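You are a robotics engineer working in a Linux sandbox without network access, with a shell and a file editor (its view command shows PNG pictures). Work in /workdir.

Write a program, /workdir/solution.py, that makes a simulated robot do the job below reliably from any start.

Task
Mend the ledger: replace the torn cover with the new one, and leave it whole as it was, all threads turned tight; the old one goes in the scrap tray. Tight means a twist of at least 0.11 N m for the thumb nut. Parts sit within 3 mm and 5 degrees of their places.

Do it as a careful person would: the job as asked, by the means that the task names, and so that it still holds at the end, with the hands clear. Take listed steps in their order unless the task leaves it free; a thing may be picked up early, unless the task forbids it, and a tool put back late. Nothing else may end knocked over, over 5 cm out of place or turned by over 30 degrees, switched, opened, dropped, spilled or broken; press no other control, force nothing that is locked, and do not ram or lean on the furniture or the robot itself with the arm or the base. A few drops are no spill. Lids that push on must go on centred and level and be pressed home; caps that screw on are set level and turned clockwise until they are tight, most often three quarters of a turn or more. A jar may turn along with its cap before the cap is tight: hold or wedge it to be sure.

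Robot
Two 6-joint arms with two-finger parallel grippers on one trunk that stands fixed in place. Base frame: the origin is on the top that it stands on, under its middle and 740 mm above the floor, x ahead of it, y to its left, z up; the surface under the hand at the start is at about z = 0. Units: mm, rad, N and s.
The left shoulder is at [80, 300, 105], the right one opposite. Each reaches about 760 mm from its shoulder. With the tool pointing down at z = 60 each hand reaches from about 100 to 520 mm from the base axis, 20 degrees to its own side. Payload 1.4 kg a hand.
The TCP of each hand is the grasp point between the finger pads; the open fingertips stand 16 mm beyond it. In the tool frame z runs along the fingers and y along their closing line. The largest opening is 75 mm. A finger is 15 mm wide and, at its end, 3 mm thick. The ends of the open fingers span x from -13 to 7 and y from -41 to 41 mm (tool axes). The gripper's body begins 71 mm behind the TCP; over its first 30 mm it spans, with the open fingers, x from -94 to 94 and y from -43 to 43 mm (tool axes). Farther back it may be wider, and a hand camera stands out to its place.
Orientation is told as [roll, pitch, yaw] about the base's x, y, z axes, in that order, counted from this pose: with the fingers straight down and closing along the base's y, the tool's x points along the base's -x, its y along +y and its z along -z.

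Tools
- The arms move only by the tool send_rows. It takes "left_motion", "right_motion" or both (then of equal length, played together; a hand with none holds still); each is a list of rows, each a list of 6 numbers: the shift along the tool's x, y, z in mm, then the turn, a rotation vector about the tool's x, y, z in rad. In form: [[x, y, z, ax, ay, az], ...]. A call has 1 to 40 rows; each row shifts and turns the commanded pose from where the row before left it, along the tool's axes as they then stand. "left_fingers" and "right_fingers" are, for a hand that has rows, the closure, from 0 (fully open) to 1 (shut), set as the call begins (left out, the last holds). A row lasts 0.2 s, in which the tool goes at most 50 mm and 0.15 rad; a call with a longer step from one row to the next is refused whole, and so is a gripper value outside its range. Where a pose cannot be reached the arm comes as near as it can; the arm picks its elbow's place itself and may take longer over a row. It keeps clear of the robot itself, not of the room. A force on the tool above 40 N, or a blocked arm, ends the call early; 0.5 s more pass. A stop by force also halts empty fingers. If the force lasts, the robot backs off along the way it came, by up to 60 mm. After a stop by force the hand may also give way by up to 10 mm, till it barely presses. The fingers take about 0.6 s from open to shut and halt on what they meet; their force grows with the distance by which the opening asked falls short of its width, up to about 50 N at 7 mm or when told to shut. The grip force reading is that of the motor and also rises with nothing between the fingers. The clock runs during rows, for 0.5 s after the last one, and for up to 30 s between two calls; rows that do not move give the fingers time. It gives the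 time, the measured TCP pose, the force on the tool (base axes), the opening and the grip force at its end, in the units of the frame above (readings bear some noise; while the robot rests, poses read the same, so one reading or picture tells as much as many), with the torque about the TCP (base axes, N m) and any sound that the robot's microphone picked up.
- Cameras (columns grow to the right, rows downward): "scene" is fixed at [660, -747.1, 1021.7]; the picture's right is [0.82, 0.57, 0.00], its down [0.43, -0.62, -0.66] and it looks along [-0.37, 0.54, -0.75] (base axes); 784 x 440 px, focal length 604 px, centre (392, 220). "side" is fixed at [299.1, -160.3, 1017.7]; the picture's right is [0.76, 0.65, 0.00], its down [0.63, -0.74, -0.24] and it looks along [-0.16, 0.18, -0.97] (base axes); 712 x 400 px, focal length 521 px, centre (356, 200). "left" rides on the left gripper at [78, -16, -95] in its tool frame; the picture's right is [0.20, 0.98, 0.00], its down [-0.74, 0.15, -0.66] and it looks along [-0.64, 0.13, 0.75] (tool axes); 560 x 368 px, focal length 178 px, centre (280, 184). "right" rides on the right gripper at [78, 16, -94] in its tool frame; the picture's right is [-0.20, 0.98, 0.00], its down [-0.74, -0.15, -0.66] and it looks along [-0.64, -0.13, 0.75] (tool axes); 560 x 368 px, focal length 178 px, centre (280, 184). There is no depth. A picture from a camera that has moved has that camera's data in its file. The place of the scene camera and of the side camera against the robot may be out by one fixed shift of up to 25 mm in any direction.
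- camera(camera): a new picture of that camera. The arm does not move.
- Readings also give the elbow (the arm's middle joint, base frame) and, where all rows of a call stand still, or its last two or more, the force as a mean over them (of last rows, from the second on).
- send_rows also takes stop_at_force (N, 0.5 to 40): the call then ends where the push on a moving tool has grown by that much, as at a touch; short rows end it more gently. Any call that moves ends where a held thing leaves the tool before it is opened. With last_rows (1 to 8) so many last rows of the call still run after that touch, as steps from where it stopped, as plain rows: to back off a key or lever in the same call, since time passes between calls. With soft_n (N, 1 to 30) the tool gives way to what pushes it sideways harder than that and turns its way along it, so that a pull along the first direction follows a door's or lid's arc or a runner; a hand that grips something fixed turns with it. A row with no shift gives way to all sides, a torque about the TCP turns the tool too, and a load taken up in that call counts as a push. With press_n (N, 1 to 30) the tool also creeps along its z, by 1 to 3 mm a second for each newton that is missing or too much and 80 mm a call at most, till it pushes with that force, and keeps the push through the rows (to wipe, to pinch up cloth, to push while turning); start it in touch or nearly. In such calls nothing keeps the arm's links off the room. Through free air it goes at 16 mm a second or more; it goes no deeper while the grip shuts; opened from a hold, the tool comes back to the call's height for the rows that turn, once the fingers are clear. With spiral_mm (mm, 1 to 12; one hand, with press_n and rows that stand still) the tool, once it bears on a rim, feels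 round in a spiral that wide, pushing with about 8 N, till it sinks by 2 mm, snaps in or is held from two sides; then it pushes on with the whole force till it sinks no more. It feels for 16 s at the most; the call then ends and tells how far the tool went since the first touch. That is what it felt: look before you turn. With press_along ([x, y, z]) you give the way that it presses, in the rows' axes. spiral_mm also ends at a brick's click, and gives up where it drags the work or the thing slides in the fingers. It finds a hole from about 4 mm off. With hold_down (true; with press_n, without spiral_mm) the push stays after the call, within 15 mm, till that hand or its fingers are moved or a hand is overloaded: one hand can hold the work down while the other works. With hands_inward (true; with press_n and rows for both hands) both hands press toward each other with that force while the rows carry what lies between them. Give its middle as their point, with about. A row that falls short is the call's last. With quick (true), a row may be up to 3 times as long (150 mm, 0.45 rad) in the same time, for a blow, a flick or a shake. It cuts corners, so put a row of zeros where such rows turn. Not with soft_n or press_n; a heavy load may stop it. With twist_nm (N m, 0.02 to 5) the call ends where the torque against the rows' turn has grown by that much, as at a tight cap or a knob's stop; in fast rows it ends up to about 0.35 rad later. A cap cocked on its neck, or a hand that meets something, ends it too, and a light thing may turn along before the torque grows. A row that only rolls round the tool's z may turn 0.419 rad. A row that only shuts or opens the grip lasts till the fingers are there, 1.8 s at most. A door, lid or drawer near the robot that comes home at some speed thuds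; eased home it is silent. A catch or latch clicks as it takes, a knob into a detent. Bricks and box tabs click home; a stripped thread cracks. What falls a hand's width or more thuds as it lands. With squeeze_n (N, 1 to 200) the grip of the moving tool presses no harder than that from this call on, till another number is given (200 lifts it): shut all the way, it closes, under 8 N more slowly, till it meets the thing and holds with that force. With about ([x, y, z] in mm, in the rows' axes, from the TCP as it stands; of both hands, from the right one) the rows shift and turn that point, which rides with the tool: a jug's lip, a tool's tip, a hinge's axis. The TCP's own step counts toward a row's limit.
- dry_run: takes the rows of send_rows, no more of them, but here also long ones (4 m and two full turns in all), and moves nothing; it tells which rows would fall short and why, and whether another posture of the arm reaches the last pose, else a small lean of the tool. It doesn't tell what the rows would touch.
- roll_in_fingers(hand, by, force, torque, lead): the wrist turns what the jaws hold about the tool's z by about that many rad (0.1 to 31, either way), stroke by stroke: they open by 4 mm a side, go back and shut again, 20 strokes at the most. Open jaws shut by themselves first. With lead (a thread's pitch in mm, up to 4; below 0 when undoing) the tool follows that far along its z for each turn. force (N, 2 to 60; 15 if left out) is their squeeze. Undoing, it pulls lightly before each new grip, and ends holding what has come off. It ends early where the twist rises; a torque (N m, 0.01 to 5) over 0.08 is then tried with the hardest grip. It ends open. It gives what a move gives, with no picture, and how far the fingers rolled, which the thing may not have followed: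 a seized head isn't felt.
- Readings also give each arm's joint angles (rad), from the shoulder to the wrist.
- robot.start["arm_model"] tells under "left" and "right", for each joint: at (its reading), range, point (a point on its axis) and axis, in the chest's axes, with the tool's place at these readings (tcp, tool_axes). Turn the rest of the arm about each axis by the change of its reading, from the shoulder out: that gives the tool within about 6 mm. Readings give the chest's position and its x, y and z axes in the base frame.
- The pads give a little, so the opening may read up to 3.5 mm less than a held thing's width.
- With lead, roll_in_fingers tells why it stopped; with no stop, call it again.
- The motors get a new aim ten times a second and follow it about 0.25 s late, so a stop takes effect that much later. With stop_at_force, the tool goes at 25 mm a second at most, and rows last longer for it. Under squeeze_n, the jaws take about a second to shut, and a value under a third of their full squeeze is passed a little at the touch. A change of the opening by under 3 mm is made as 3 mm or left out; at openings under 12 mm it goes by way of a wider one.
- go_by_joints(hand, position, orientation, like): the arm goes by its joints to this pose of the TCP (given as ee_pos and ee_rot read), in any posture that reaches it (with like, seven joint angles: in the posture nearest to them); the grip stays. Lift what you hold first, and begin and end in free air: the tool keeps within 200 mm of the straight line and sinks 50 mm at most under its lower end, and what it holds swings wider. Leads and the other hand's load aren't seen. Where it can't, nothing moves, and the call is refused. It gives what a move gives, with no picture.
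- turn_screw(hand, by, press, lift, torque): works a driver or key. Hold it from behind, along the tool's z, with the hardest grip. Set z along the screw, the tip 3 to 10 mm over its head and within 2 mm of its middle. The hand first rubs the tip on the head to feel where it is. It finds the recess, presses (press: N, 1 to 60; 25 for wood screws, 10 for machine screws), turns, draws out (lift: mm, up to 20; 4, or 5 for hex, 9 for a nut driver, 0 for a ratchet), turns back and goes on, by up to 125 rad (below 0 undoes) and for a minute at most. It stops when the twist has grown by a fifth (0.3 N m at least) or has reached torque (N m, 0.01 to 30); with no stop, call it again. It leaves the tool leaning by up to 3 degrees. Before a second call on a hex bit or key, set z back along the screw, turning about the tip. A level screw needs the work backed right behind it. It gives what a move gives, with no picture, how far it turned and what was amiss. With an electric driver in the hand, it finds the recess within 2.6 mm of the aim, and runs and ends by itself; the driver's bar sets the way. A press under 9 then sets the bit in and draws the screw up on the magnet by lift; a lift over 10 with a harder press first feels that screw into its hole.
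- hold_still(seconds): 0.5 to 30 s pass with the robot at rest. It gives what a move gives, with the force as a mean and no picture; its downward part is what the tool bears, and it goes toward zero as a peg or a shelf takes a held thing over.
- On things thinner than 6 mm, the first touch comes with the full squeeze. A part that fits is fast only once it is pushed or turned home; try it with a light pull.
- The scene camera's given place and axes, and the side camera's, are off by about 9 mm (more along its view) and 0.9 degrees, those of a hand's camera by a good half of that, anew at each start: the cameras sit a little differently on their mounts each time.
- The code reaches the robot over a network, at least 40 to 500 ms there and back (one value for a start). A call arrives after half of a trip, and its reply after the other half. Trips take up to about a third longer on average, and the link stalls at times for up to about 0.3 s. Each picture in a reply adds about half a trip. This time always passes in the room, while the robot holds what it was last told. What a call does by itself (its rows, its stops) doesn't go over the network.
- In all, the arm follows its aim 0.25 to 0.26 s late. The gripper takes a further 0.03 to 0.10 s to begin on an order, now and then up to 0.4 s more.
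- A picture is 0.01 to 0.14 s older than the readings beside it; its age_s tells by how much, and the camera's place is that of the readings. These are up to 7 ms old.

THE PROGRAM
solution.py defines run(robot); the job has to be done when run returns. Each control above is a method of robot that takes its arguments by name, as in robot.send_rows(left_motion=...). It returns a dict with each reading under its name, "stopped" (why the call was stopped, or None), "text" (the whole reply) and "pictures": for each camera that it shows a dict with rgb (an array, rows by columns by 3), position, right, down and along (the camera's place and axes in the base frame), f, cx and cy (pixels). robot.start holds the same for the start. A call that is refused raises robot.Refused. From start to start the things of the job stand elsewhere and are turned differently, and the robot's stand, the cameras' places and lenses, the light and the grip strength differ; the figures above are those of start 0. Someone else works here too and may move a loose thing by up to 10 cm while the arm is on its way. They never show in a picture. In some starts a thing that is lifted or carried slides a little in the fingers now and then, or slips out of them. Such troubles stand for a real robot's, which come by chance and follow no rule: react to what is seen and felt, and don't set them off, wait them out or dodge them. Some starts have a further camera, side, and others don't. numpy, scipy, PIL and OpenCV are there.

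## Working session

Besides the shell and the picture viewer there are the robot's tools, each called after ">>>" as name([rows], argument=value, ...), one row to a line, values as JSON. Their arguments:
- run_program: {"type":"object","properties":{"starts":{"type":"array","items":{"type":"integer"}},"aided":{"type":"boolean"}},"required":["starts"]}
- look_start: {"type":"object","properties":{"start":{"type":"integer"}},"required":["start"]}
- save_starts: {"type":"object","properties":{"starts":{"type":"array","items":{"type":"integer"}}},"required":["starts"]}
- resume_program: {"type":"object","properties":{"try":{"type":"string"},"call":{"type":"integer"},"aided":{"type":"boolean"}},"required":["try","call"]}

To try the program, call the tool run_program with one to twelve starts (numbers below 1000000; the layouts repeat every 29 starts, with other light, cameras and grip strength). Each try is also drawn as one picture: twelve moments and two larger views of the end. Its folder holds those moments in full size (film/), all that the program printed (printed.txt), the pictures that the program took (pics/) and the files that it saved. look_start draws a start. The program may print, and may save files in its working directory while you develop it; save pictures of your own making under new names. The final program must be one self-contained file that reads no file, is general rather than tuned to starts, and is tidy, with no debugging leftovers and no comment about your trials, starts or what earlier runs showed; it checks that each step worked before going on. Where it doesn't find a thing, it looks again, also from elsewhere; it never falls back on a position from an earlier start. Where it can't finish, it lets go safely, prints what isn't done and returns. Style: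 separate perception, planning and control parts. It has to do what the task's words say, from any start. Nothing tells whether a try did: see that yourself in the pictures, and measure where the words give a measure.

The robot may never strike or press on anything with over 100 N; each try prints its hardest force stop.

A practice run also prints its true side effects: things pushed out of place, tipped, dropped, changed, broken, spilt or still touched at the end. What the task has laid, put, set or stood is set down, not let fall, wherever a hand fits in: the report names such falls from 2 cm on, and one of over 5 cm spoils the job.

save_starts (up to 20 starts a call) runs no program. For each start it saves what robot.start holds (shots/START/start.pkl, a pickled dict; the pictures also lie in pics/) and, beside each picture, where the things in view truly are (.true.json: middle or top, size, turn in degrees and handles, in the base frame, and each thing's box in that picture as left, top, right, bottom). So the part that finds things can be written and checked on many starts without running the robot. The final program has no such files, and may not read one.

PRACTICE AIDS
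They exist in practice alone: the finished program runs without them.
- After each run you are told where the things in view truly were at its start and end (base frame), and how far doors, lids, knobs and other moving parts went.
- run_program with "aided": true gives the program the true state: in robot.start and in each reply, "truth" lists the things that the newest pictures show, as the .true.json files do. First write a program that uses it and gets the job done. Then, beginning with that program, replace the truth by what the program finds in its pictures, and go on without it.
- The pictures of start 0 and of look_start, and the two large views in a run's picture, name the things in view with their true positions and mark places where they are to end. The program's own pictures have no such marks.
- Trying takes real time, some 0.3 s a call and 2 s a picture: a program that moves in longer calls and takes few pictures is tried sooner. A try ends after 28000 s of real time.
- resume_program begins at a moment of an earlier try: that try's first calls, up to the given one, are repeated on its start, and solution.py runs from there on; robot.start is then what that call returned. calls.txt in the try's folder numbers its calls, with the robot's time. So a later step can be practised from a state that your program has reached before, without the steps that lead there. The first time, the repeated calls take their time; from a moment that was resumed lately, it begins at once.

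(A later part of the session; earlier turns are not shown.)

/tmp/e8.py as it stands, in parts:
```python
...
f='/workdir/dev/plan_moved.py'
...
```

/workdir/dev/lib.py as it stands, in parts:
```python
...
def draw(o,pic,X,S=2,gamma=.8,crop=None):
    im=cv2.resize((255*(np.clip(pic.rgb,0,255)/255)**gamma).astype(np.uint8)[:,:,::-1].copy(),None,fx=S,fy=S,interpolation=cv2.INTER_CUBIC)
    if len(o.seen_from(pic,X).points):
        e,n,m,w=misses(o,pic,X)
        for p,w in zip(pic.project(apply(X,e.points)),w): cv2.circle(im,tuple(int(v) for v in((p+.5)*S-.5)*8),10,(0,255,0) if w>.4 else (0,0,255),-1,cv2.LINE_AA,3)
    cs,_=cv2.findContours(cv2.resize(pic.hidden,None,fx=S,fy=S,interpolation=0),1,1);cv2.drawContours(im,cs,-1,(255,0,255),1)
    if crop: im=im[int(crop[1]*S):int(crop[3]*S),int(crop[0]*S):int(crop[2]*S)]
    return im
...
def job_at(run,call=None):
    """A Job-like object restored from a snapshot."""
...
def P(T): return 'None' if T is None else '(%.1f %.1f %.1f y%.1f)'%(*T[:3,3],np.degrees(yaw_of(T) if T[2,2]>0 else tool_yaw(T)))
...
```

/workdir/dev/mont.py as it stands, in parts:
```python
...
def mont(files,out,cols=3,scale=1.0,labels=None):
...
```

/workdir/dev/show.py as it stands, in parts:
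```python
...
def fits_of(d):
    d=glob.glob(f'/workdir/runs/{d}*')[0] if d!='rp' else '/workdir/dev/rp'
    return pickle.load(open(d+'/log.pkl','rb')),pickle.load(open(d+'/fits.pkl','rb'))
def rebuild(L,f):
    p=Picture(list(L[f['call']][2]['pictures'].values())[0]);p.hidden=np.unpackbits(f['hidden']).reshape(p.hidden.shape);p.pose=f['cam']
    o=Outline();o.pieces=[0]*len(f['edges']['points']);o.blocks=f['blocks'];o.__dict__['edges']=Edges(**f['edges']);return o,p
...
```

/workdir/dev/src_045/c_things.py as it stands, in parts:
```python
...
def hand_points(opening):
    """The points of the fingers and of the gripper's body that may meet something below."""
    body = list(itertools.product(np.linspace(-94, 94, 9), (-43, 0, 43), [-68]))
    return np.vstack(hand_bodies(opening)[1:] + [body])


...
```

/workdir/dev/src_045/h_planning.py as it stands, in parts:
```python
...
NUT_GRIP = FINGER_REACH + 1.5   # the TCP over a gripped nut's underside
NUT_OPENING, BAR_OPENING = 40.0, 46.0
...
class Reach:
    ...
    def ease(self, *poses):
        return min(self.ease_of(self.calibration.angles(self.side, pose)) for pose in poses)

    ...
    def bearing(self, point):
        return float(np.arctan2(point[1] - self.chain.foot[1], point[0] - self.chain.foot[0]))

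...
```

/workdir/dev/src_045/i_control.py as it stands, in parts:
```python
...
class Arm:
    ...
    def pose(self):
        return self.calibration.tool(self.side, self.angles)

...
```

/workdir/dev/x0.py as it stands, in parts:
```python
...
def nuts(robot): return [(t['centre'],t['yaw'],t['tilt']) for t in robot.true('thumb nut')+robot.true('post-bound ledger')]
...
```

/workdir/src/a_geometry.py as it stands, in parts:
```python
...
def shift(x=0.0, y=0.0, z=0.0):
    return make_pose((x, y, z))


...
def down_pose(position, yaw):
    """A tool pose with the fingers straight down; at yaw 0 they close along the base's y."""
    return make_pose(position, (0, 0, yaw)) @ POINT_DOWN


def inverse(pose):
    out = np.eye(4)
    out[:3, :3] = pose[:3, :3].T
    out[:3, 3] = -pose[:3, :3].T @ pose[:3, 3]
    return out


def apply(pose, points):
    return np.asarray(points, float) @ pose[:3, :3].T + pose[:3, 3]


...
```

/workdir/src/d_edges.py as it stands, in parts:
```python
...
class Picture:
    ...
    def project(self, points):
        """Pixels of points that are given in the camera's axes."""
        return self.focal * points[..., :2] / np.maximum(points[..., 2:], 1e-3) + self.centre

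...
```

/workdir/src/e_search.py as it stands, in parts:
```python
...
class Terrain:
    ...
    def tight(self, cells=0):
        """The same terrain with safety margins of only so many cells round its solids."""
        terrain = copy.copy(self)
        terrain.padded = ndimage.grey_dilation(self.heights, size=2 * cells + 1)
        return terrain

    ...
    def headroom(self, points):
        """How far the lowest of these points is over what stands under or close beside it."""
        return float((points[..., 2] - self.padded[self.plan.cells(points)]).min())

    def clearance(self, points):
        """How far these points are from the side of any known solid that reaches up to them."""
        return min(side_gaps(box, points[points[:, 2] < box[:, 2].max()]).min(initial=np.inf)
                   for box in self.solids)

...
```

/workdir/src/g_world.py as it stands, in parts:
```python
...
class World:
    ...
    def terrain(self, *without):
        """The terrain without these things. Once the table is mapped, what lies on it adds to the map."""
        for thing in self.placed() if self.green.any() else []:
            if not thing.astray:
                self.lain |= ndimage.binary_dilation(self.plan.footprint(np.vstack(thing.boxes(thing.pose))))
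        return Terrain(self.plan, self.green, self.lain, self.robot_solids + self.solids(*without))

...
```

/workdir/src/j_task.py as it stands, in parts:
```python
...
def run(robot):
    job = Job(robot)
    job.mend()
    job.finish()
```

>>> run_program(starts=[169,170,171,172,173,174,175,176,177,178,179,180], aided=true)

```text
start 169: the program ran to its end; ended at 1409 s after 515 calls; force stops 0; side effects: none; picture: runs/048_start169/film.png
truly, at the start (base frame, mm): post-bound ledger middle [248.0, -26.0, 23.0], turned 97.0 degrees; new cover middle [281.0, -291.0, 6.0], turned 23.0 degrees; thumb nut middle [309.0, 51.0, 46.0], turned 97.0 degrees; thumb nut middle [170.0, 34.0, 46.0], turned 97.0 degrees; torn cover middle [248.0, -26.0, 33.0], turned 97.0 degrees; scrap top [305.0, 195.0, 4.0], turned 90.0 degrees; scrap tray middle [305.0, 195.0, 14.0], turned 90.0 degrees; pocket volume middle [305.0, -534.0, 62.0], turned 90.0 degrees; pocket volume middle [305.0, -588.0, 62.0], turned 90.0 degrees; sorting stand middle [305.0, -615.0, 19.0], turned 90.0 degrees; pocket volume middle [305.0, -642.0, 62.0], turned -90.0 degrees; pocket volume middle [305.0, -696.0, 62.0], turned 90.0 degrees
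truly, at the end (base frame, mm): post-bound ledger middle [244.0, -15.0, 23.0], turned 97.0 degrees; new cover middle [243.0, -15.0, 33.0], turned 98.0 degrees; thumb nut middle [304.0, 63.0, 46.0], turned -109.0 degrees; thumb nut middle [165.0, 45.0, 46.0], turned -131.0 degrees; torn cover middle [304.0, 192.0, 10.0], turned 90.0 degrees; scrap top [305.0, 195.0, 4.0], turned 90.0 degrees; pocket volume middle [305.0, -534.0, 62.0], turned 90.0 degrees; scrap tray middle [305.0, 195.0, 14.0], turned 90.0 degrees; pocket volume middle [305.0, -588.0, 62.0], turned 90.0 degrees; sorting stand middle [305.0, -615.0, 19.0], turned 90.0 degrees; pocket volume middle [305.0, -642.0, 62.0], turned -90.0 degrees; pocket volume middle [305.0, -696.0, 62.0], turned 90.0 degrees
the new cover slipped from the right hand
the nut does not take on its thread
the thumb nut slipped from the left hand
the thumb nut slipped from the left hand
The ledger is mended.
calls 516 sim 1408 real 1226 troubles 4

start 170: the program ran to its end; ended at 1112 s after 377 calls; force stops 0; side effects: none; picture: runs/048_start170/film.png
truly, at the start (base frame, mm): post-bound ledger middle [240.0, -37.0, 23.0], turned 82.0 degrees; new cover middle [283.0, -293.0, 6.0], turned 56.0 degrees; thumb nut middle [319.0, 22.0, 46.0], turned 82.0 degrees; thumb nut middle [180.0, 41.0, 46.0], turned 82.0 degrees; torn cover middle [240.0, -37.0, 33.0], turned 82.0 degrees; scrap top [305.0, 195.0, 4.0], turned 90.0 degrees; scrap tray middle [305.0, 195.0, 14.0], turned 90.0 degrees; pocket volume middle [305.0, -534.0, 62.0], turned 90.0 degrees; pocket volume middle [305.0, -588.0, 62.0], turned 90.0 degrees; sorting stand middle [305.0, -615.0, 19.0], turned 90.0 degrees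; pocket volume middle [305.0, -642.0, 62.0], turned -90.0 degrees
truly, at the end (base frame, mm): post-bound ledger middle [240.0, -34.0, 23.0], turned 82.0 degrees; new cover middle [241.0, -34.0, 33.0], turned 83.0 degrees; thumb nut middle [318.0, 26.0, 46.0], turned 150.0 degrees; thumb nut middle [180.0, 45.0, 46.0], turned -149.0 degrees; torn cover middle [305.0, 191.0, 10.0], turned 90.0 degrees; scrap top [305.0, 195.0, 4.0], turned 90.0 degrees; pocket volume middle [305.0, -534.0, 62.0], turned 90.0 degrees; scrap tray middle [305.0, 195.0, 14.0], turned 90.0 degrees; pocket volume middle [305.0, -588.0, 62.0], turned 90.0 degrees; sorting stand middle [305.0, -615.0, 19.0], turned 90.0 degrees; pocket volume middle [305.0, -642.0, 62.0], turned -90.0 degrees; pocket volume middle [305.0, -696.0, 62.0], turned 90.0 degrees
the new cover slipped from the right hand
The ledger is mended.
calls 378 sim 1112 real 989 troubles 1

start 171: the program ran to its end; ended at 1389 s after 528 calls; force stops 0; side effects: none; picture: runs/048_start171/film.png
truly, at the start (base frame, mm): post-bound ledger middle [328.0, 13.0, 23.0], turned 109.0 degrees; new cover middle [268.0, -268.0, 6.0], turned 177.0 degrees; thumb nut middle [372.0, 101.0, 46.0], turned 109.0 degrees; thumb nut middle [239.0, 56.0, 46.0], turned 109.0 degrees; torn cover middle [328.0, 13.0, 33.0], turned 109.0 degrees; scrap top [305.0, 295.0, 4.0], turned 90.0 degrees; scrap tray middle [305.0, 295.0, 14.0], turned 90.0 degrees; pocket volume middle [305.0, -434.0, 62.0], turned 90.0 degrees; pocket volume middle [305.0, -488.0, 62.0], turned 90.0 degrees; sorting stand middle [305.0, -515.0, 19.0], turned 90.0 degrees; pocket volume middle [305.0, -542.0, 62.0], turned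 -90.0 degrees; pocket volume middle [305.0, -596.0, 62.0], turned 90.0 degrees
truly, at the end (base frame, mm): post-bound ledger middle [323.0, 18.0, 23.0], turned 109.0 degrees; new cover middle [322.0, 18.0, 33.0], turned 109.0 degrees; thumb nut middle [367.0, 107.0, 46.0], turned 172.0 degrees; thumb nut middle [234.0, 62.0, 46.0], turned -156.0 degrees; torn cover middle [304.0, 291.0, 10.0], turned 90.0 degrees; scrap top [305.0, 296.0, 4.0], turned 90.0 degrees; pocket volume middle [305.0, -434.0, 62.0], turned 90.0 degrees; pocket volume middle [305.0, -488.0, 62.0], turned 90.0 degrees; scrap tray middle [305.0, 296.0, 14.0], turned 90.0 degrees; pocket volume middle [305.0, -542.0, 62.0], turned -90.0 degrees; sorting stand middle [305.0, -515.0, 19.0], turned 90.0 degrees; pocket volume middle [305.0, -596.0, 62.0], turned 90.0 degrees; teak book case middle [285.0, -760.0, 40.0], turned 90.0 degrees
the thumb nut slipped from the left hand
the thumb nut slipped from the left hand
the torn cover slipped from the left hand
the left arm did not get where it was sent
the new cover slipped from the right hand
the new cover is not where it was
The ledger is mended.
calls 529 sim 1389 real 1195 troubles 6

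start 172: the program ran to its end; ended at 467 s after 166 calls; force stops 0; side effects: none; picture: runs/048_start172/film.png
truly, at the start (base frame, mm): post-bound ledger middle [198.0, -104.0, 23.0], turned 118.0 degrees; new cover middle [253.0, -378.0, 6.0], turned 93.0 degrees; thumb nut middle [227.0, -10.0, 46.0], turned 118.0 degrees; thumb nut middle [103.0, -76.0, 46.0], turned 118.0 degrees; torn cover middle [198.0, -104.0, 33.0], turned 118.0 degrees; scrap top [305.0, 195.0, 4.0], turned 90.0 degrees; scrap tray middle [305.0, 195.0, 14.0], turned 90.0 degrees; pocket volume middle [305.0, -534.0, 62.0], turned 90.0 degrees; pocket volume middle [305.0, -588.0, 62.0], turned 90.0 degrees; sorting stand middle [305.0, -615.0, 19.0], turned 90.0 degrees; pocket volume middle [305.0, -642.0, 62.0], turned -90.0 degrees; pocket volume middle [305.0, -696.0, 62.0], turned 90.0 degrees
truly, at the end (base frame, mm): post-bound ledger middle [198.0, -105.0, 23.0], turned 118.0 degrees; new cover middle [253.0, -378.0, 6.0], turned 93.0 degrees; thumb nut middle [278.0, 2.0, 9.0], turned 177.0 degrees; thumb nut middle [186.0, 42.0, 7.0], turned 144.0 degrees; torn cover middle [198.0, -105.0, 33.0], turned 118.0 degrees; scrap top [305.0, 195.0, 4.0], turned 90.0 degrees; pocket volume middle [305.0, -534.0, 62.0], turned 90.0 degrees; scrap tray middle [305.0, 195.0, 14.0], turned 90.0 degrees; pocket volume middle [305.0, -588.0, 62.0], turned 90.0 degrees; sorting stand middle [305.0, -615.0, 19.0], turned 90.0 degrees; pocket volume middle [305.0, -642.0, 62.0], turned -90.0 degrees; pocket volume middle [305.0, -696.0, 62.0], turned 90.0 degrees
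the thumb nut slipped from the left hand
no hand can take the thumb nut
no hand can take the thumb nut
no hand can take the thumb nut
no hand can take the thumb nut
no hand can take the thumb nut
no hand can take the thumb nut
no hand can take the thumb nut
no hand can take the thumb nut
no hand can take the thumb nut
Not done: the torn cover is not in the scrap tray; the new cover is not on the ledger; the thumb nuts are not both tight on the new cover
calls 167 sim 467 real 461 troubles 10

start 173: the program ran to its end; ended at 1107 s after 417 calls; force stops 0; side effects: none; picture: runs/048_start173/film.png
truly, at the start (base frame, mm): post-bound ledger middle [252.0, 57.0, 23.0], turned 88.0 degrees; new cover middle [274.0, -261.0, 6.0], turned 51.0 degrees; thumb nut middle [325.0, 124.0, 46.0], turned 88.0 degrees; thumb nut middle [185.0, 128.0, 46.0], turned 88.0 degrees; torn cover middle [252.0, 57.0, 33.0], turned 88.0 degrees; scrap top [305.0, 295.0, 4.0], turned 90.0 degrees; scrap tray middle [305.0, 295.0, 14.0], turned 90.0 degrees; pocket volume middle [305.0, -434.0, 62.0], turned 90.0 degrees; pocket volume middle [305.0, -488.0, 62.0], turned 90.0 degrees; sorting stand middle [305.0, -515.0, 19.0], turned 90.0 degrees; pocket volume middle [305.0, -542.0, 62.0], turned -90.0 degrees; pocket volume middle [305.0, -596.0, 62.0], turned 90.0 degrees
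truly, at the end (base frame, mm): post-bound ledger middle [253.0, 59.0, 23.0], turned 88.0 degrees; new cover middle [254.0, 59.0, 33.0], turned 88.0 degrees; thumb nut middle [326.0, 126.0, 46.0], turned -172.0 degrees; thumb nut middle [186.0, 131.0, 46.0], turned -82.0 degrees; torn cover middle [305.0, 291.0, 10.0], turned 90.0 degrees; scrap top [305.0, 295.0, 4.0], turned 90.0 degrees; pocket volume middle [305.0, -434.0, 62.0], turned 90.0 degrees; pocket volume middle [305.0, -488.0, 62.0], turned 90.0 degrees; scrap tray middle [305.0, 295.0, 14.0], turned 90.0 degrees; pocket volume middle [305.0, -542.0, 62.0], turned -90.0 degrees; sorting stand middle [305.0, -515.0, 19.0], turned 90.0 degrees; pocket volume middle [305.0, -596.0, 62.0], turned 90.0 degrees; teak book case middle [285.0, -760.0, 40.0], turned 90.0 degrees
the torn cover slipped from the left hand
the thumb nut slipped from the left hand
The ledger is mended.
calls 418 sim 1107 real 1002 troubles 2

start 174: the program ran to its end; ended at 1189 s after 417 calls; force stops 0; side effects: none; picture: runs/048_start174/film.png
truly, at the start (base frame, mm): post-bound ledger middle [343.0, 62.0, 23.0], turned 98.0 degrees; new cover middle [252.0, -244.0, 6.0], turned -20.0 degrees; thumb nut middle [403.0, 141.0, 46.0], turned 98.0 degrees; thumb nut middle [264.0, 121.0, 46.0], turned 98.0 degrees; torn cover middle [343.0, 62.0, 33.0], turned 98.0 degrees; scrap top [305.0, 295.0, 4.0], turned 90.0 degrees; scrap tray middle [305.0, 295.0, 14.0], turned 90.0 degrees; pocket volume middle [305.0, -434.0, 62.0], turned 90.0 degrees; pocket volume middle [305.0, -488.0, 62.0], turned 90.0 degrees; sorting stand middle [305.0, -515.0, 19.0], turned 90.0 degrees; pocket volume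 middle [305.0, -542.0, 62.0], turned -90.0 degrees; pocket volume middle [305.0, -596.0, 62.0], turned 90.0 degrees
truly, at the end (base frame, mm): post-bound ledger middle [349.0, 61.0, 23.0], turned 97.0 degrees; new cover middle [349.0, 61.0, 33.0], turned 97.0 degrees; thumb nut middle [411.0, 139.0, 46.0], turned -75.0 degrees; thumb nut middle [272.0, 122.0, 46.0], turned -138.0 degrees; torn cover middle [304.0, 291.0, 10.0], turned 90.0 degrees; scrap top [305.0, 295.0, 4.0], turned 90.0 degrees; pocket volume middle [305.0, -434.0, 62.0], turned 90.0 degrees; pocket volume middle [305.0, -488.0, 62.0], turned 90.0 degrees; scrap tray middle [305.0, 295.0, 14.0], turned 90.0 degrees; pocket volume middle [305.0, -542.0, 62.0], turned -90.0 degrees; sorting stand middle [305.0, -515.0, 19.0], turned 90.0 degrees; pocket volume middle [305.0, -596.0, 62.0], turned 90.0 degrees; teak book case middle [285.0, -760.0, 40.0], turned 90.0 degrees
the torn cover slipped from the left hand
the new cover slipped from the right hand
The ledger is mended.
calls 418 sim 1189 real 1109 troubles 2

start 175: the program ran to its end; ended at 1175 s after 412 calls; force stops 0; side effects: none; picture: runs/048_start175/film.png
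truly, at the start (base frame, mm): post-bound ledger middle [212.0, -33.0, 23.0], turned 79.0 degrees; new cover middle [282.0, -294.0, 6.0], turned 77.0 degrees; thumb nut middle [294.0, 21.0, 46.0], turned 79.0 degrees; thumb nut middle [157.0, 49.0, 46.0], turned 79.0 degrees; torn cover middle [212.0, -33.0, 33.0], turned 79.0 degrees; scrap top [305.0, 245.0, 4.0], turned 90.0 degrees; scrap tray middle [305.0, 245.0, 14.0], turned 90.0 degrees; pocket volume middle [305.0, -484.0, 62.0], turned 90.0 degrees; pocket volume middle [305.0, -538.0, 62.0], turned 90.0 degrees; sorting stand middle [305.0, -565.0, 19.0], turned 90.0 degrees; pocket volume middle [305.0, -592.0, 62.0], turned -90.0 degrees; pocket volume middle [305.0, -646.0, 62.0], turned 90.0 degrees
truly, at the end (base frame, mm): post-bound ledger middle [206.0, -26.0, 23.0], turned 80.0 degrees; new cover middle [205.0, -26.0, 33.0], turned 80.0 degrees; thumb nut middle [287.0, 30.0, 46.0], turned 160.0 degrees; thumb nut middle [149.0, 54.0, 46.0], turned 172.0 degrees; torn cover middle [308.0, 242.0, 10.0], turned 90.0 degrees; scrap top [305.0, 245.0, 4.0], turned 90.0 degrees; pocket volume middle [305.0, -484.0, 62.0], turned 90.0 degrees; scrap tray middle [305.0, 245.0, 14.0], turned 90.0 degrees; pocket volume middle [305.0, -538.0, 62.0], turned 90.0 degrees; pocket volume middle [305.0, -592.0, 62.0], turned -90.0 degrees; sorting stand middle [305.0, -565.0, 19.0], turned 90.0 degrees; pocket volume middle [305.0, -646.0, 62.0], turned 90.0 degrees
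the thumb nut slipped from the left hand
the new cover slipped from the right hand
The ledger is mended.
calls 413 sim 1175 real 1025 troubles 2

start 176: the program ran to its end; ended at 1317 s after 466 calls; force stops 0; side effects: none; picture: runs/048_start176/film.png
truly, at the start (base frame, mm): post-bound ledger middle [286.0, 126.0, 23.0], turned 98.0 degrees; new cover middle [238.0, -128.0, 6.0], turned -119.0 degrees; thumb nut middle [346.0, 204.0, 46.0], turned 98.0 degrees; thumb nut middle [207.0, 186.0, 46.0], turned 98.0 degrees; torn cover middle [286.0, 126.0, 33.0], turned 98.0 degrees; scrap top [305.0, 395.0, 4.0], turned 90.0 degrees; pocket volume middle [305.0, -334.0, 62.0], turned 90.0 degrees; pocket volume middle [305.0, -388.0, 62.0], turned 90.0 degrees; scrap tray middle [305.0, 395.0, 14.0], turned 90.0 degrees; pocket volume middle [305.0, -442.0, 62.0], turned -90.0 degrees; sorting stand middle [305.0, -415.0, 19.0], turned 90.0 degrees; pocket volume middle [305.0, -496.0, 62.0], turned 90.0 degrees; teak book case middle [285.0, -660.0, 40.0], turned 90.0 degrees
truly, at the end (base frame, mm): post-bound ledger middle [282.0, 131.0, 23.0], turned 98.0 degrees; new cover middle [281.0, 131.0, 33.0], turned 98.0 degrees; thumb nut middle [341.0, 209.0, 46.0], turned -134.0 degrees; thumb nut middle [203.0, 190.0, 46.0], turned -151.0 degrees; torn cover middle [305.0, 391.0, 10.0], turned 90.0 degrees; scrap top [305.0, 395.0, 4.0], turned 90.0 degrees; pocket volume middle [305.0, -334.0, 62.0], turned 90.0 degrees; pocket volume middle [305.0, -388.0, 62.0], turned 90.0 degrees; pocket volume middle [305.0, -442.0, 62.0], turned -90.0 degrees; sorting stand middle [305.0, -415.0, 19.0], turned 90.0 degrees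; scrap tray middle [305.0, 395.0, 14.0], turned 90.0 degrees; pocket volume middle [305.0, -496.0, 62.0], turned 90.0 degrees; teak book case middle [285.0, -660.0, 40.0], turned 90.0 degrees; picture card middle [-4.0, -660.0, 133.0], turned 90.0 degrees
the torn cover slipped from the left hand
the new cover slipped from the right hand
The ledger is mended.
calls 467 sim 1317 real 1205 troubles 2

start 177: the program ran to its end; ended at 1251 s after 500 calls; force stops 0; side effects: none; picture: runs/048_start177/film.png
truly, at the start (base frame, mm): post-bound ledger middle [284.0, -14.0, 23.0], turned 85.0 degrees; new cover middle [279.0, -272.0, 6.0], turned 161.0 degrees; thumb nut middle [360.0, 50.0, 46.0], turned 85.0 degrees; thumb nut middle [220.0, 61.0, 46.0], turned 85.0 degrees; torn cover middle [284.0, -14.0, 33.0], turned 85.0 degrees; scrap top [255.0, 245.0, 4.0], turned 90.0 degrees; scrap tray middle [255.0, 245.0, 14.0], turned 90.0 degrees; pocket volume middle [255.0, -484.0, 62.0], turned 90.0 degrees; pocket volume middle [255.0, -538.0, 62.0], turned 90.0 degrees; sorting stand middle [255.0, -565.0, 19.0], turned 90.0 degrees; pocket volume middle [255.0, -592.0, 62.0], turned -90.0 degrees; pocket volume middle [255.0, -646.0, 62.0], turned 90.0 degrees
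truly, at the end (base frame, mm): post-bound ledger middle [289.0, -12.0, 23.0], turned 83.0 degrees; new cover middle [290.0, -12.0, 33.0], turned 83.0 degrees; thumb nut middle [368.0, 49.0, 46.0], turned -81.0 degrees; thumb nut middle [229.0, 66.0, 46.0], turned 121.0 degrees; torn cover middle [256.0, 242.0, 10.0], turned 90.0 degrees; scrap top [255.0, 245.0, 4.0], turned 90.0 degrees; pocket volume middle [255.0, -484.0, 62.0], turned 90.0 degrees; scrap tray middle [255.0, 245.0, 14.0], turned 90.0 degrees; pocket volume middle [255.0, -538.0, 62.0], turned 90.0 degrees; pocket volume middle [255.0, -592.0, 62.0], turned -90.0 degrees; sorting stand middle [255.0, -565.0, 19.0], turned 90.0 degrees; pocket volume middle [255.0, -646.0, 62.0], turned 90.0 degrees
the thumb nut slipped from the left hand
the torn cover slipped from the left hand
the new cover slipped from the right hand
the thumb nut slipped from the left hand
the nut does not take on its thread
The ledger is mended.
calls 501 sim 1251 real 1120 troubles 5

start 178: the program ran to its end; ended at 1320 s after 454 calls; force stops 0; side effects: none; picture: runs/048_start178/film.png
truly, at the start (base frame, mm): post-bound ledger middle [303.0, 22.0, 23.0], turned 96.0 degrees; new cover middle [288.0, -268.0, 6.0], turned -21.0 degrees; thumb nut middle [365.0, 99.0, 46.0], turned 96.0 degrees; thumb nut middle [226.0, 83.0, 46.0], turned 96.0 degrees; torn cover middle [303.0, 22.0, 33.0], turned 96.0 degrees; scrap top [255.0, 245.0, 4.0], turned 90.0 degrees; scrap tray middle [255.0, 245.0, 14.0], turned 90.0 degrees; pocket volume middle [255.0, -484.0, 62.0], turned 90.0 degrees; pocket volume middle [255.0, -538.0, 62.0], turned 90.0 degrees; sorting stand middle [255.0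, -565.0, 19.0], turned 90.0 degrees; pocket volume middle [255.0, -592.0, 62.0], turned -90.0 degrees; pocket volume middle [255.0, -646.0, 62.0], turned 90.0 degrees
truly, at the end (base frame, mm): post-bound ledger middle [300.0, 24.0, 23.0], turned 97.0 degrees; new cover middle [300.0, 24.0, 33.0], turned 98.0 degrees; thumb nut middle [361.0, 102.0, 46.0], turned -155.0 degrees; thumb nut middle [222.0, 85.0, 46.0], turned -154.0 degrees; torn cover middle [253.0, 241.0, 10.0], turned 90.0 degrees; scrap top [255.0, 245.0, 4.0], turned 90.0 degrees; pocket volume middle [255.0, -484.0, 62.0], turned 90.0 degrees; scrap tray middle [255.0, 245.0, 14.0], turned 90.0 degrees; pocket volume middle [255.0, -538.0, 62.0], turned 90.0 degrees; pocket volume middle [255.0, -592.0, 62.0], turned -90.0 degrees; sorting stand middle [255.0, -565.0, 19.0], turned 90.0 degrees; pocket volume middle [255.0, -646.0, 62.0], turned 90.0 degrees
the torn cover slipped from the left hand
the new cover slipped from the right hand
the new cover slipped from the left hand
The ledger is mended.
calls 455 sim 1320 real 1127 troubles 3

start 179: the program ran to its end; ended at 903 s after 380 calls; force stops 0; side effects: none; picture: runs/048_start179/film.png
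truly, at the start (base frame, mm): post-bound ledger middle [241.0, -78.0, 23.0], turned 79.0 degrees; new cover middle [336.0, -324.0, 6.0], turned 1.0 degrees; thumb nut middle [322.0, -23.0, 46.0], turned 79.0 degrees; thumb nut middle [185.0, 3.0, 46.0], turned 79.0 degrees; torn cover middle [241.0, -78.0, 33.0], turned 79.0 degrees; scrap top [305.0, 195.0, 4.0], turned 90.0 degrees; scrap tray middle [305.0, 195.0, 14.0], turned 90.0 degrees; pocket volume middle [305.0, -534.0, 62.0], turned 90.0 degrees; pocket volume middle [305.0, -588.0, 62.0], turned 90.0 degrees; sorting stand middle [305.0, -615.0, 19.0], turned 90.0 degrees; pocket volume middle [305.0, -642.0, 62.0], turned -90.0 degrees; pocket volume middle [305.0, -696.0, 62.0], turned 90.0 degrees
truly, at the end (base frame, mm): post-bound ledger middle [240.0, -76.0, 23.0], turned 80.0 degrees; new cover middle [240.0, -76.0, 33.0], turned 80.0 degrees; thumb nut middle [398.0, 33.0, 7.0], turned 121.0 degrees; thumb nut middle [191.0, 10.0, 50.0], turned -61.0 degrees; torn cover middle [297.0, 204.0, 10.0], turned 85.0 degrees; scrap top [296.0, 208.0, 4.0], turned 85.0 degrees; pocket volume middle [305.0, -534.0, 62.0], turned 90.0 degrees; scrap tray middle [296.0, 208.0, 14.0], turned 85.0 degrees; pocket volume middle [305.0, -588.0, 62.0], turned 90.0 degrees; sorting stand middle [305.0, -615.0, 19.0], turned 90.0 degrees; pocket volume middle [305.0, -642.0, 62.0], turned -90.0 degrees; pocket volume middle [305.0, -696.0, 62.0], turned 90.0 degrees
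the torn cover slipped from the left hand
something is in the way of the left hand
something is in the way of the left hand
the new cover slipped from the right hand
the thumb nut slipped from the left hand
no hand can take the thumb nut
the thumb nut is not where it was
the thumb nut is not where it was
the thumb nut is not where it was
the thumb nut is not where it was
no hand can take the thumb nut
the thumb nut is not where it was
no hand can take the thumb nut
the thumb nut is not where it was
Not done: the thumb nuts are not both tight on the new cover
calls 381 sim 903 real 770 troubles 14

start 180: the program ran to its end; ended at 1372 s after 500 calls; force stops 0; side effects: none; picture: runs/048_start180/film.png
truly, at the start (base frame, mm): post-bound ledger middle [224.0, 65.0, 23.0], turned 99.0 degrees; new cover middle [287.0, -247.0, 6.0], turned 131.0 degrees; thumb nut middle [282.0, 145.0, 46.0], turned 99.0 degrees; thumb nut middle [144.0, 123.0, 46.0], turned 99.0 degrees; torn cover middle [224.0, 65.0, 33.0], turned 99.0 degrees; scrap top [305.0, 295.0, 4.0], turned 90.0 degrees; scrap tray middle [305.0, 295.0, 14.0], turned 90.0 degrees; pocket volume middle [305.0, -434.0, 62.0], turned 90.0 degrees; pocket volume middle [305.0, -488.0, 62.0], turned 90.0 degrees; sorting stand middle [305.0, -515.0, 19.0], turned 90.0 degrees; pocket volume middle [305.0, -542.0, 62.0], turned -90.0 degrees; pocket volume middle [305.0, -596.0, 62.0], turned 90.0 degrees
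truly, at the end (base frame, mm): post-bound ledger middle [218.0, 73.0, 23.0], turned 101.0 degrees; new cover middle [218.0, 73.0, 33.0], turned 101.0 degrees; thumb nut middle [273.0, 155.0, 46.0], turned 36.0 degrees; thumb nut middle [136.0, 128.0, 46.0], turned -114.0 degrees; torn cover middle [306.0, 292.0, 10.0], turned 90.0 degrees; scrap top [305.0, 295.0, 4.0], turned 90.0 degrees; pocket volume middle [305.0, -434.0, 62.0], turned 90.0 degrees; pocket volume middle [305.0, -488.0, 62.0], turned 90.0 degrees; scrap tray middle [305.0, 295.0, 14.0], turned 90.0 degrees; pocket volume middle [305.0, -542.0, 62.0], turned -90.0 degrees; sorting stand middle [305.0, -515.0, 19.0], turned 90.0 degrees; pocket volume middle [305.0, -596.0, 62.0], turned 90.0 degrees; teak book case middle [285.0, -760.0, 40.0], turned 90.0 degrees
the thumb nut slipped from the left hand
the thumb nut slipped from the left hand
the thumb nut is not where it was
the thumb nut is not where it was
the thumb nut is not where it was
the thumb nut is not where it was
the thumb nut is not where it was
the thumb nut is not where it was
the torn cover slipped from the left hand
the new cover slipped from the right hand
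The ledger is mended.
calls 501 sim 1372 real 1220 troubles 10
```

```bash
cd /workdir; grep -c INJECT runs/048_*/trace.txt | tr '\n' ' '; for s in 172 179 180; do echo "=== $s"; n=$(grep -n "thumb nut slipped" runs/048_start$s/trace.txt | tail -1 | cut -d: -f1); sed -n "$((n-4)),\$p" runs/048_start$s/trace.txt | grep -vE "settled|send|reset|clear_hands" | head -42 | cut -c1-210; done
```

```text
runs/048_start169/trace.txt:3 runs/048_start170/trace.txt:1 runs/048_start171/trace.txt:4 runs/048_start172/trace.txt:1 runs/048_start173/trace.txt:2 runs/048_start174/trace.txt:2 runs/048_start175/trace.txt:2 runs/048_start176/trace.txt:2 runs/048_start177/trace.txt:4 runs/048_start178/trace.txt:2 runs/048_start179/trace.txt:3 runs/048_start180/trace.txt:4 === 172
131 held thumb nut [1.0 -0.3 -0.3 | 0.0 -1.6 -0.0] <225 -9 55 y-119 t0> <186 42 0 y144 t0>
133 INJECT thumb nut 16 26
135 !! trouble the thumb nut slipped from the left hand
137 STEP recover_nut at call 137
137 == find t=424 thumb nut
139 sight l thumb nut True  (270.5 -3.9 0.0 y-7.7 t0.0) 13/0.68 13/0.50 12/0.46 14/0.58 12/0.46 14/0.54 13/0.50 14/0.74 10/0.67 14/0.54 10/0.71 9/0.69 11/0.69 13/1.00 <278 2 -1 y177 t9> <186 42 0 y144 t0>
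139 STEP recover_nut at call 139
139 == recover_nut t=427 1
139 == pick_nut t=427 thumb nut
139 !! trouble no hand can take the thumb nut
140 STEP recover_nut at call 140
140 == find t=429 thumb nut
143 sight r thumb nut True  (270.7 -3.4 0.0 y-7.7 t0.0) 12/0.92 13/0.50 14/0.54 12/0.50 18/0.69 16/0.67 14/0.58 13/0.93 13/0.93 9/1.00 11/1.00 6/0.55 9/0.90 12/1.00 <278 2 -1 y177 t9> <186 42 0 y144 t0>
143 STEP recover_nut at call 143
143 == recover_nut t=438 1
143 == pick_nut t=438 thumb nut
143 !! trouble no hand can take the thumb nut
144 STEP recover_nut at call 144
144 == find t=440 thumb nut
146 sight r thumb nut True  (270.5 -3.4 0.0 y-7.7 t0.0) 9/0.82 14/0.54 11/0.42 16/0.67 17/0.65 16/0.62 14/0.54 13/0.93 13/1.00 8/1.00 11/1.00 7/0.70 7/0.70 11/1.00 <278 2 -1 y177 t9> <186 42 0 y144 t0>
146 STEP recover_nut at call 146
146 == recover_nut t=442 1
146 == pick_nut t=442 thumb nut
146 !! trouble no hand can take the thumb nut
147 STEP recover_nut at call 147
147 == find t=443 thumb nut
149 sight r thumb nut True  (270.8 -3.0 -0.0 y-7.7 t0.0) 7/0.70 13/0.50 13/0.50 15/0.62 16/0.62 16/0.62 13/0.54 14/0.93 12/1.00 10/1.00 9/0.82 6/0.55 7/0.78 11/1.00 <278 2 -1 y177 t9> <186 42 0 y144 t0>
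149 STEP recover_nut at call 149
149 == recover_nut t=445 1
149 == pick_nut t=445 thumb nut
149 !! trouble no hand can take the thumb nut
150 STEP recover_nut at call 150
150 == find t=446 thumb nut
152 sight r thumb nut True  (270.8 -3.1 0.0 y-7.7 t0.0) 10/0.77 14/0.54 12/0.46 11/0.46 15/0.62 15/0.58 11/0.46 13/0.93 12/1.00 11/0.69 10/0.91 7/0.64 7/0.70 11/1.00 <278 2 -1 y177 t9> <186 42 0 y144 t0>
152 STEP recover_nut at call 152
152 == recover_nut t=448 1
152 == pick_nut t=448 thumb nut
152 !! trouble no hand can take the thumb nut
153 STEP recover_nut at call 153
153 == find t=450 thumb nut
155 sight r thumb nut True  (270.7 -3.2 0.0 y-7.7 t0.0) 10/0.83 12/0.46 12/0.46 11/0.46 17/0.65 16/0.62 12/0.50 13/0.93 12/1.00 11/0.73 11/1.00 5/0.45 7/0.78 11/1.00 <278 2 -1 y177 t9> <186 42 0 y144 t0>
155 STEP recover_nut at call 155
=== 179
330 held thumb nut [-0.5 -0.0 0.9 | 0.0 -0.7 0.0] <398 33 0 y121 t0> <228 51 10 y132 t1>
331 INJECT thumb nut 47 50
334 !! trouble the thumb nut slipped from the left hand
336 STEP recover_nut at call 336
336 == find t=807 thumb nut
338 sight l thumb nut True  (188.1 5.5 22.0 y0.1 t0.0) 16/0.67 14/0.58 15/0.62 11/0.46 15/0.62 13/0.54 15/0.58 13/0.54 12/0.46 11/0.46 12/0.46 12/0.50 11/0.42 17/0.74 20/0.87 24/1.00 <398 33 0 y121 t0> <191 10 
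338 STEP recover_nut at call 338
338 == recover_nut t=813 0
338 == pick_nut t=813 thumb nut
338 !! trouble no hand can take the thumb nut
339 STEP recover_nut at call 339
339 == find t=815 thumb nut
341 sight l thumb nut True  (183.7 9.5 39.0 y0.1 t0.0) 13/0.54 16/0.62 14/0.58 18/0.69 15/0.58 13/0.54 15/0.58 12/0.46 11/0.46 14/0.54 15/0.58 10/0.38 11/0.42 20/0.91 <398 33 0 y121 t0> <191 10 39 y-61 t26>
341 STEP recover_nut at call 341
341 == recover_nut t=816 0
341 == pick_nut t=816 thumb nut
341 == close_in t=816 left thumb nut
343 sight l thumb nut False   18/0.75 17/0.71 12/0.50 10/0.42 15/0.62 11/0.46 15/0.62 19/0.79 17/0.71 
343 !! trouble the thumb nut is not where it was
344 STEP recover_nut at call 344
344 == find t=823 thumb nut
346 sight l thumb nut True  (183.5 9.4 39.0 y0.1 t0.0) 13/0.54 13/0.54 13/0.54 15/0.62 15/0.58 14/0.58 13/0.50 13/0.54 12/0.50 11/0.46 15/0.58 11/0.42 14/0.58 20/0.91 <398 33 0 y121 t0> <191 10 39 y-61 t26>
346 STEP recover_nut at call 346
346 == recover_nut t=828 0
346 == pick_nut t=828 thumb nut
346 == close_in t=828 left thumb nut
348 sight l thumb nut True  (179.6 8.4 39.0 y0.1 t0.1) 16/0.67 15/0.62 11/0.48 10/0.42 16/0.62 13/0.54 15/0.62 20/0.83 20/0.83 <398 33 0 y121 t0> <191 10 39 y-61 t26>
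351 sight l thumb nut False   13/0.59 13/0.59 7/0.41 7/0.64 13/0.54 15/0.62 11/0.46 16/0.70 15/0.65 
351 !! trouble the thumb nut is not where it was
353 STEP recover_nut at call 353
353 == find t=840 thumb nut
355 sight l thumb nut True  (183.3 9.6 39.0 y0.1 t0.0) 16/0.62 14/0.54 15/0.62 14/0.58 14/0.58 11/0.46 13/0.54 12/0.50 11/0.46 11/0.46 12/0.46 11/0.42 12/0.46 19/0.86 <398 33 0 y121 t0> <191 10 39 y-61 t26>
355 STEP recover_nut at call 355
355 == recover_nut t=846 0
355 == pick_nut t=846 thumb nut
355 == close_in t=846 left thumb nut
357 sight l thumb nut False   17/0.71 16/0.67 11/0.52 12/0.50 14/0.58 13/0.54 11/0.46 19/0.79 19/0.79 
357 !! trouble the thumb nut is not where it was
358 STEP recover_nut at call 358
358 == find t=853 thumb nut
360 sight l thumb nut True  (183.5 9.4 39.0 y0.1 t0.0) 16/0.62 16/0.67 13/0.54 17/0.71 18/0.69 15/0.62 16/0.62 9/0.35 9/0.38 11/0.42 12/0.46 12/0.46 13/0.50 20/0.91 <398 33 0 y121 t0> <191 10 39 y-61 t26>
360 STEP recover_nut at call 360
=== 180
143 held thumb nut [1.2 -0.0 -1.0 | -0.0 0.4 0.0] <278 154 60 y-134 t1> <395 129 0 y178 t0>
144 INJECT thumb nut 3 22
146 !! trouble the thumb nut slipped from the left hand
147 STEP recover_nut at call 147
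147 == find t=484 thumb nut
149 sight l thumb nut True  (259.9 158.6 39.0 y71.4 t0.0) 11/0.46 12/0.50 14/0.54 12/0.46 13/0.54 14/0.58 11/0.42 17/0.71 16/0.67 8/0.33 9/0.36 15/0.62 17/0.65 22/1.00 <274 156 38 y-121 t28> <395 129 0 y178 t0>
149 STEP recover_nut at call 149
149 == recover_nut t=490 1
149 == pick_nut t=490 thumb nut
149 == close_in t=490 left thumb nut
151 sight l thumb nut False   11/0.50 10/0.56 14/0.58 11/0.46 9/0.38 9/0.38 4/0.21 17/0.71 16/0.73 
151 !! trouble the thumb nut is not where it was
152 STEP recover_nut at call 152
152 == find t=496 thumb nut
154 sight l thumb nut True  (260.2 158.5 39.0 y71.4 t0.0) 11/0.46 12/0.50 14/0.54 11/0.46 11/0.46 12/0.50 12/0.46 14/0.58 14/0.58 8/0.31 11/0.46 15/0.62 19/0.73 23/1.00 <274 156 38 y-121 t28> <395 129 0 y178 t0
154 STEP recover_nut at call 154
154 == recover_nut t=498 1
154 == pick_nut t=498 thumb nut
154 == close_in t=498 left thumb nut
156 sight l thumb nut False   11/0.52 8/0.42 10/0.42 10/0.45 9/0.38 9/0.35 6/0.30 16/0.67 17/0.71 
156 !! trouble the thumb nut is not where it was
157 STEP recover_nut at call 157
157 == find t=504 thumb nut
159 sight l thumb nut True  (260.5 158.4 39.0 y71.4 t0.0) 10/0.42 12/0.50 13/0.50 13/0.54 12/0.50 11/0.46 12/0.48 13/0.54 13/0.54 10/0.38 11/0.42 14/0.58 14/0.54 24/1.00 <274 156 38 y-121 t28> <395 129 0 y178 t
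159 STEP recover_nut at call 159
159 == recover_nut t=506 1
159 == pick_nut t=506 thumb nut
159 == close_in t=506 left thumb nut
161 sight l thumb nut False   10/0.48 10/0.50 12/0.50 9/0.41 9/0.38 9/0.35 10/0.48 17/0.71 18/0.75 
161 !! trouble the thumb nut is not where it was
162 STEP recover_nut at call 162
162 == find t=512 thumb nut
164 sight l thumb nut True  (260.2 158.8 39.0 y71.4 t0.0) 11/0.46 12/0.46 15/0.58 11/0.46 13/0.54 13/0.54 13/0.54 14/0.58 14/0.58 8/0.31 10/0.38 10/0.42 17/0.65 24/1.00 <274 156 38 y-121 t28> <395 129 0 y178 t0
164 STEP recover_nut at call 164
164 == recover_nut t=514 1
164 == pick_nut t=514 thumb nut
164 == close_in t=514 left thumb nut
166 sight l thumb nut False   10/0.53 11/0.52 14/0.58 12/0.55 9/0.38 9/0.35 8/0.42 19/0.79 17/0.71 
166 !! trouble the thumb nut is not where it was
167 STEP recover_nut at call 167
167 == find t=520 thumb nut
169 sight l thumb nut True  (260.5 158.4 39.0 y71.4 t0.0) 10/0.42 12/0.50 14/0.54 13/0.54 11/0.46 13/0.54 12/0.50 18/0.75 13/0.54 7/0.27 9/0.35 15/0.62 19/0.73 23/1.00 <274 156 38 y-121 t28> <395 129 0 y178 t0>
```

```bash
cd /workdir/dev && cat > q44.py <<'E'
from show import *
def crop(run,c,R=45):
    L,F=fits_of(run);fs=[f for f in F if f['call']==c];f=max(fs,key=lambda f:f['matched']*f['share']**2);o,p=rebuild(L,f);u,v=p.project(apply(f['pose'],(0,0,10)))
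    u=np.clip(u,R,560-R);v=np.clip(v,R,368-R)
    return draw(o,p,f['pose'],4,.9,(int(u-R),int(v-R),int(u+R),int(v+R))),f"{run[-3:]} {c} {f['matched']}/{f['share']:.2f}"
X=[crop('048_start172',c) for c in(139,143)]+[crop('048_start179',c) for c in(338,341,343,351)]+[crop('048_start180',c) for c in(149,151)]
mont([x[0] for x in X],'/workdir/view/m.png',4,1,[x[1] for x in X])
j=job_at('048_start172',139);w=j.world;n=w.nuts[1];T=w.terrain(n);print(P(n.pose),P(w.ledger.pose),(inverse(w.ledger.pose)@n.pose)[:3,3])
for r in j.reaches:
    for yaw in r.bearing(n.pose[:3,3])+np.linspace(-2,2,29):
        g=down_pose(n.pose[:3,3]+(0,0,NUT_GRIP),yaw);h=apply(g,hand_points(NUT_OPENING))
        if T.clearance(h)>-3: print(r.side,'%.0f ease %.2f tight %.0f clear %.1f'%(np.degrees(yaw),r.ease(g,shift(z=45)@g),T.tight().headroom(h),T.clearance(h)))
E
python q44.py; n=$(grep -n "thumb nut slipped" ../runs/048_start180/trace.txt | tail -1 | cut -d: -f1); sed -n "$((n+50)),\$p" ../runs/048_start180/trace.txt | grep -vE "reset|clear_hands" | head -40 | cut -c1-200
```

```text
(270.5 -3.9 0.0 y-7.7) (187.2 -109.5 0.0 y117.2) [  55.85 -122.31    0.  ]
left 18 ease 0.32 tight -28 clear -2.3
left 27 ease 0.33 tight -28 clear 1.5
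left 35 ease 0.34 tight -38 clear -1.2
right 22 ease 0.35 tight -28 clear -0.7
right 30 ease 0.35 tight -38 clear 0.4
right 38 ease 0.35 tight -38 clear -2.5
167   send l {'opening': 42} (258.8 163.1 82.7 y-58.4 t1.1) lag [2.0 1.2 -0.9 | -0.8 0.4 -1.2] F [ 0.63 -0.06  0.22] M [0.03 0.   0.01] w 42.8 
167 STEP recover_nut at call 167
167 == find t=520 thumb nut
169 sight l thumb nut True  (260.5 158.4 39.0 y71.4 t0.0) 10/0.42 12/0.50 14/0.54 13/0.54 11/0.46 13/0.54 12/0.50 18/0.75 13/0.54 7/0.27 9/0.35 15/0.62 19/0.73 23/1.00 <274 156 38 y-121 t28> <395 129 
169 STEP recover_nut at call 169
169 == recover_nut t=522 1
169 == pick_nut t=522 thumb nut
169 == close_in t=522 left thumb nut
170   send l {'opening': 40.0} (259.0 162.0 83.2 y-58.7 t1.2) lag [1.6 0.9 -1.4 | -0.9 0.6 -1.0] F [ 1.65 -0.77  0.84] M [ 0.02  0.03 -0.01] w 39.8 
171 sight l thumb nut False   11/0.58 9/0.47 13/0.54 11/0.50 9/0.38 9/0.35 9/0.43 18/0.75 18/0.75 
171 !! trouble the thumb nut is not where it was
172   send l {'opening': 42} (258.5 161.8 83.0 y-58.8 t1.1) lag [1.6 0.1 -1.2 | -0.9 0.4 -1.0] F [ 0.07  0.27 -0.14] M [ 0.01 -0.02 -0.01] w 42.8 
172 STEP recover_nut at call 172
172 == find t=528 thumb nut
174 sight l thumb nut True  (260.1 158.6 39.0 y71.4 t0.0) 10/0.42 12/0.50 14/0.54 12/0.50 11/0.46 13/0.54 12/0.50 14/0.58 13/0.54 8/0.31 9/0.35 13/0.50 15/0.58 24/1.00 <274 156 38 y-121 t28> <395 129 
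174 STEP recover_nut at call 174
174 == recover_nut t=530 1
174 == pick_nut t=530 thumb nut
174 == close_in t=530 left thumb nut
175   send l {'opening': 40.0} (258.4 162.3 82.3 y-50.3 t1.3) lag [1.6 1.2 -0.5 | -1.1 0.4 -1.1] F [ 2.01 -0.67  0.62] M [0.02 0.   0.02] w 39.8 
176 sight l thumb nut True  (253.0 163.5 53.0 y-0.2 t0.0) 12/0.55 13/0.59 11/0.48 12/0.50 12/0.46 8/0.33 7/0.33 18/0.75 18/0.82 <274 156 38 y-121 t28> <395 129 0 y178 t0>
179 sight l thumb nut False   12/0.57 11/0.52 14/0.58 11/0.46 8/0.31 8/0.42 7/0.41 17/0.74 16/0.70 
179 !! trouble the thumb nut is not where it was
180   send l {'opening': 42} (252.7 164.8 80.3 y-50.6 t1.0) lag [0.3 0.2 -2.7 | -1.0 -0.0 -1.0] F [-0.24  0.61  0.29] M [ 0.02  0.   -0.04] w 42.8 
180 STEP recover_nut at call 180
180 == find t=540 thumb nut
182 sight l thumb nut False   0/0.00 14/0.58 10/0.42 11/0.42 11/0.42 12/0.46 16/0.62 14/0.54 6/0.60 14/0.58 11/0.46 6/0.43 11/0.46 0/0.00 22/0.92 10/0.71 
184 sight l thumb nut False   4/0.33 14/0.58 16/0.62 13/0.50 9/0.38 11/0.46 7/0.29 8/1.00 24/1.00 
188 sight l thumb nut False   0/0.00 17/0.65 13/0.54 15/0.58 11/0.46 14/0.54 15/0.62 0/0.00 24/1.00 
190 sight l thumb nut False   0/0.00 11/0.42 15/0.58 14/0.54 12/0.50 11/0.46 12/0.46 0/0.00 21/1.00 
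192 sight l thumb nut False   0/0.00 8/0.62 8/0.31 10/0.38 11/0.46 4/0.50 9/0.69 0/0.00 14/0.93 
194 sight l thumb nut True  (260.7 158.3 39.0 y-0.2 t0.0) 5/0.42 10/1.00 <274 156 38 y-121 t28> <395 129 0 y178 t0>
194 STEP recover_nut at call 194
194 == recover_nut t=573 1
194 == pick_nut t=573 thumb nut
194 == close_in t=573 left thumb nut
195   send l {'opening': 40.0} (258.8 162.4 83.4 y-58.7 t1.1) lag [2.0 0.7 -1.4 | -1.0 0.2 -0.9] F [-0.07  0.79  0.4 ] M [-0.01 -0.02  0.01] w 39.8 
196 sight l thumb nut False   0/0.00 0/0.00 
198 sight l thumb nut False   0/0.00 0/0.00 
199   settled [0.3 0.2 0.9 | -0.2 0.1 -0.1]
```

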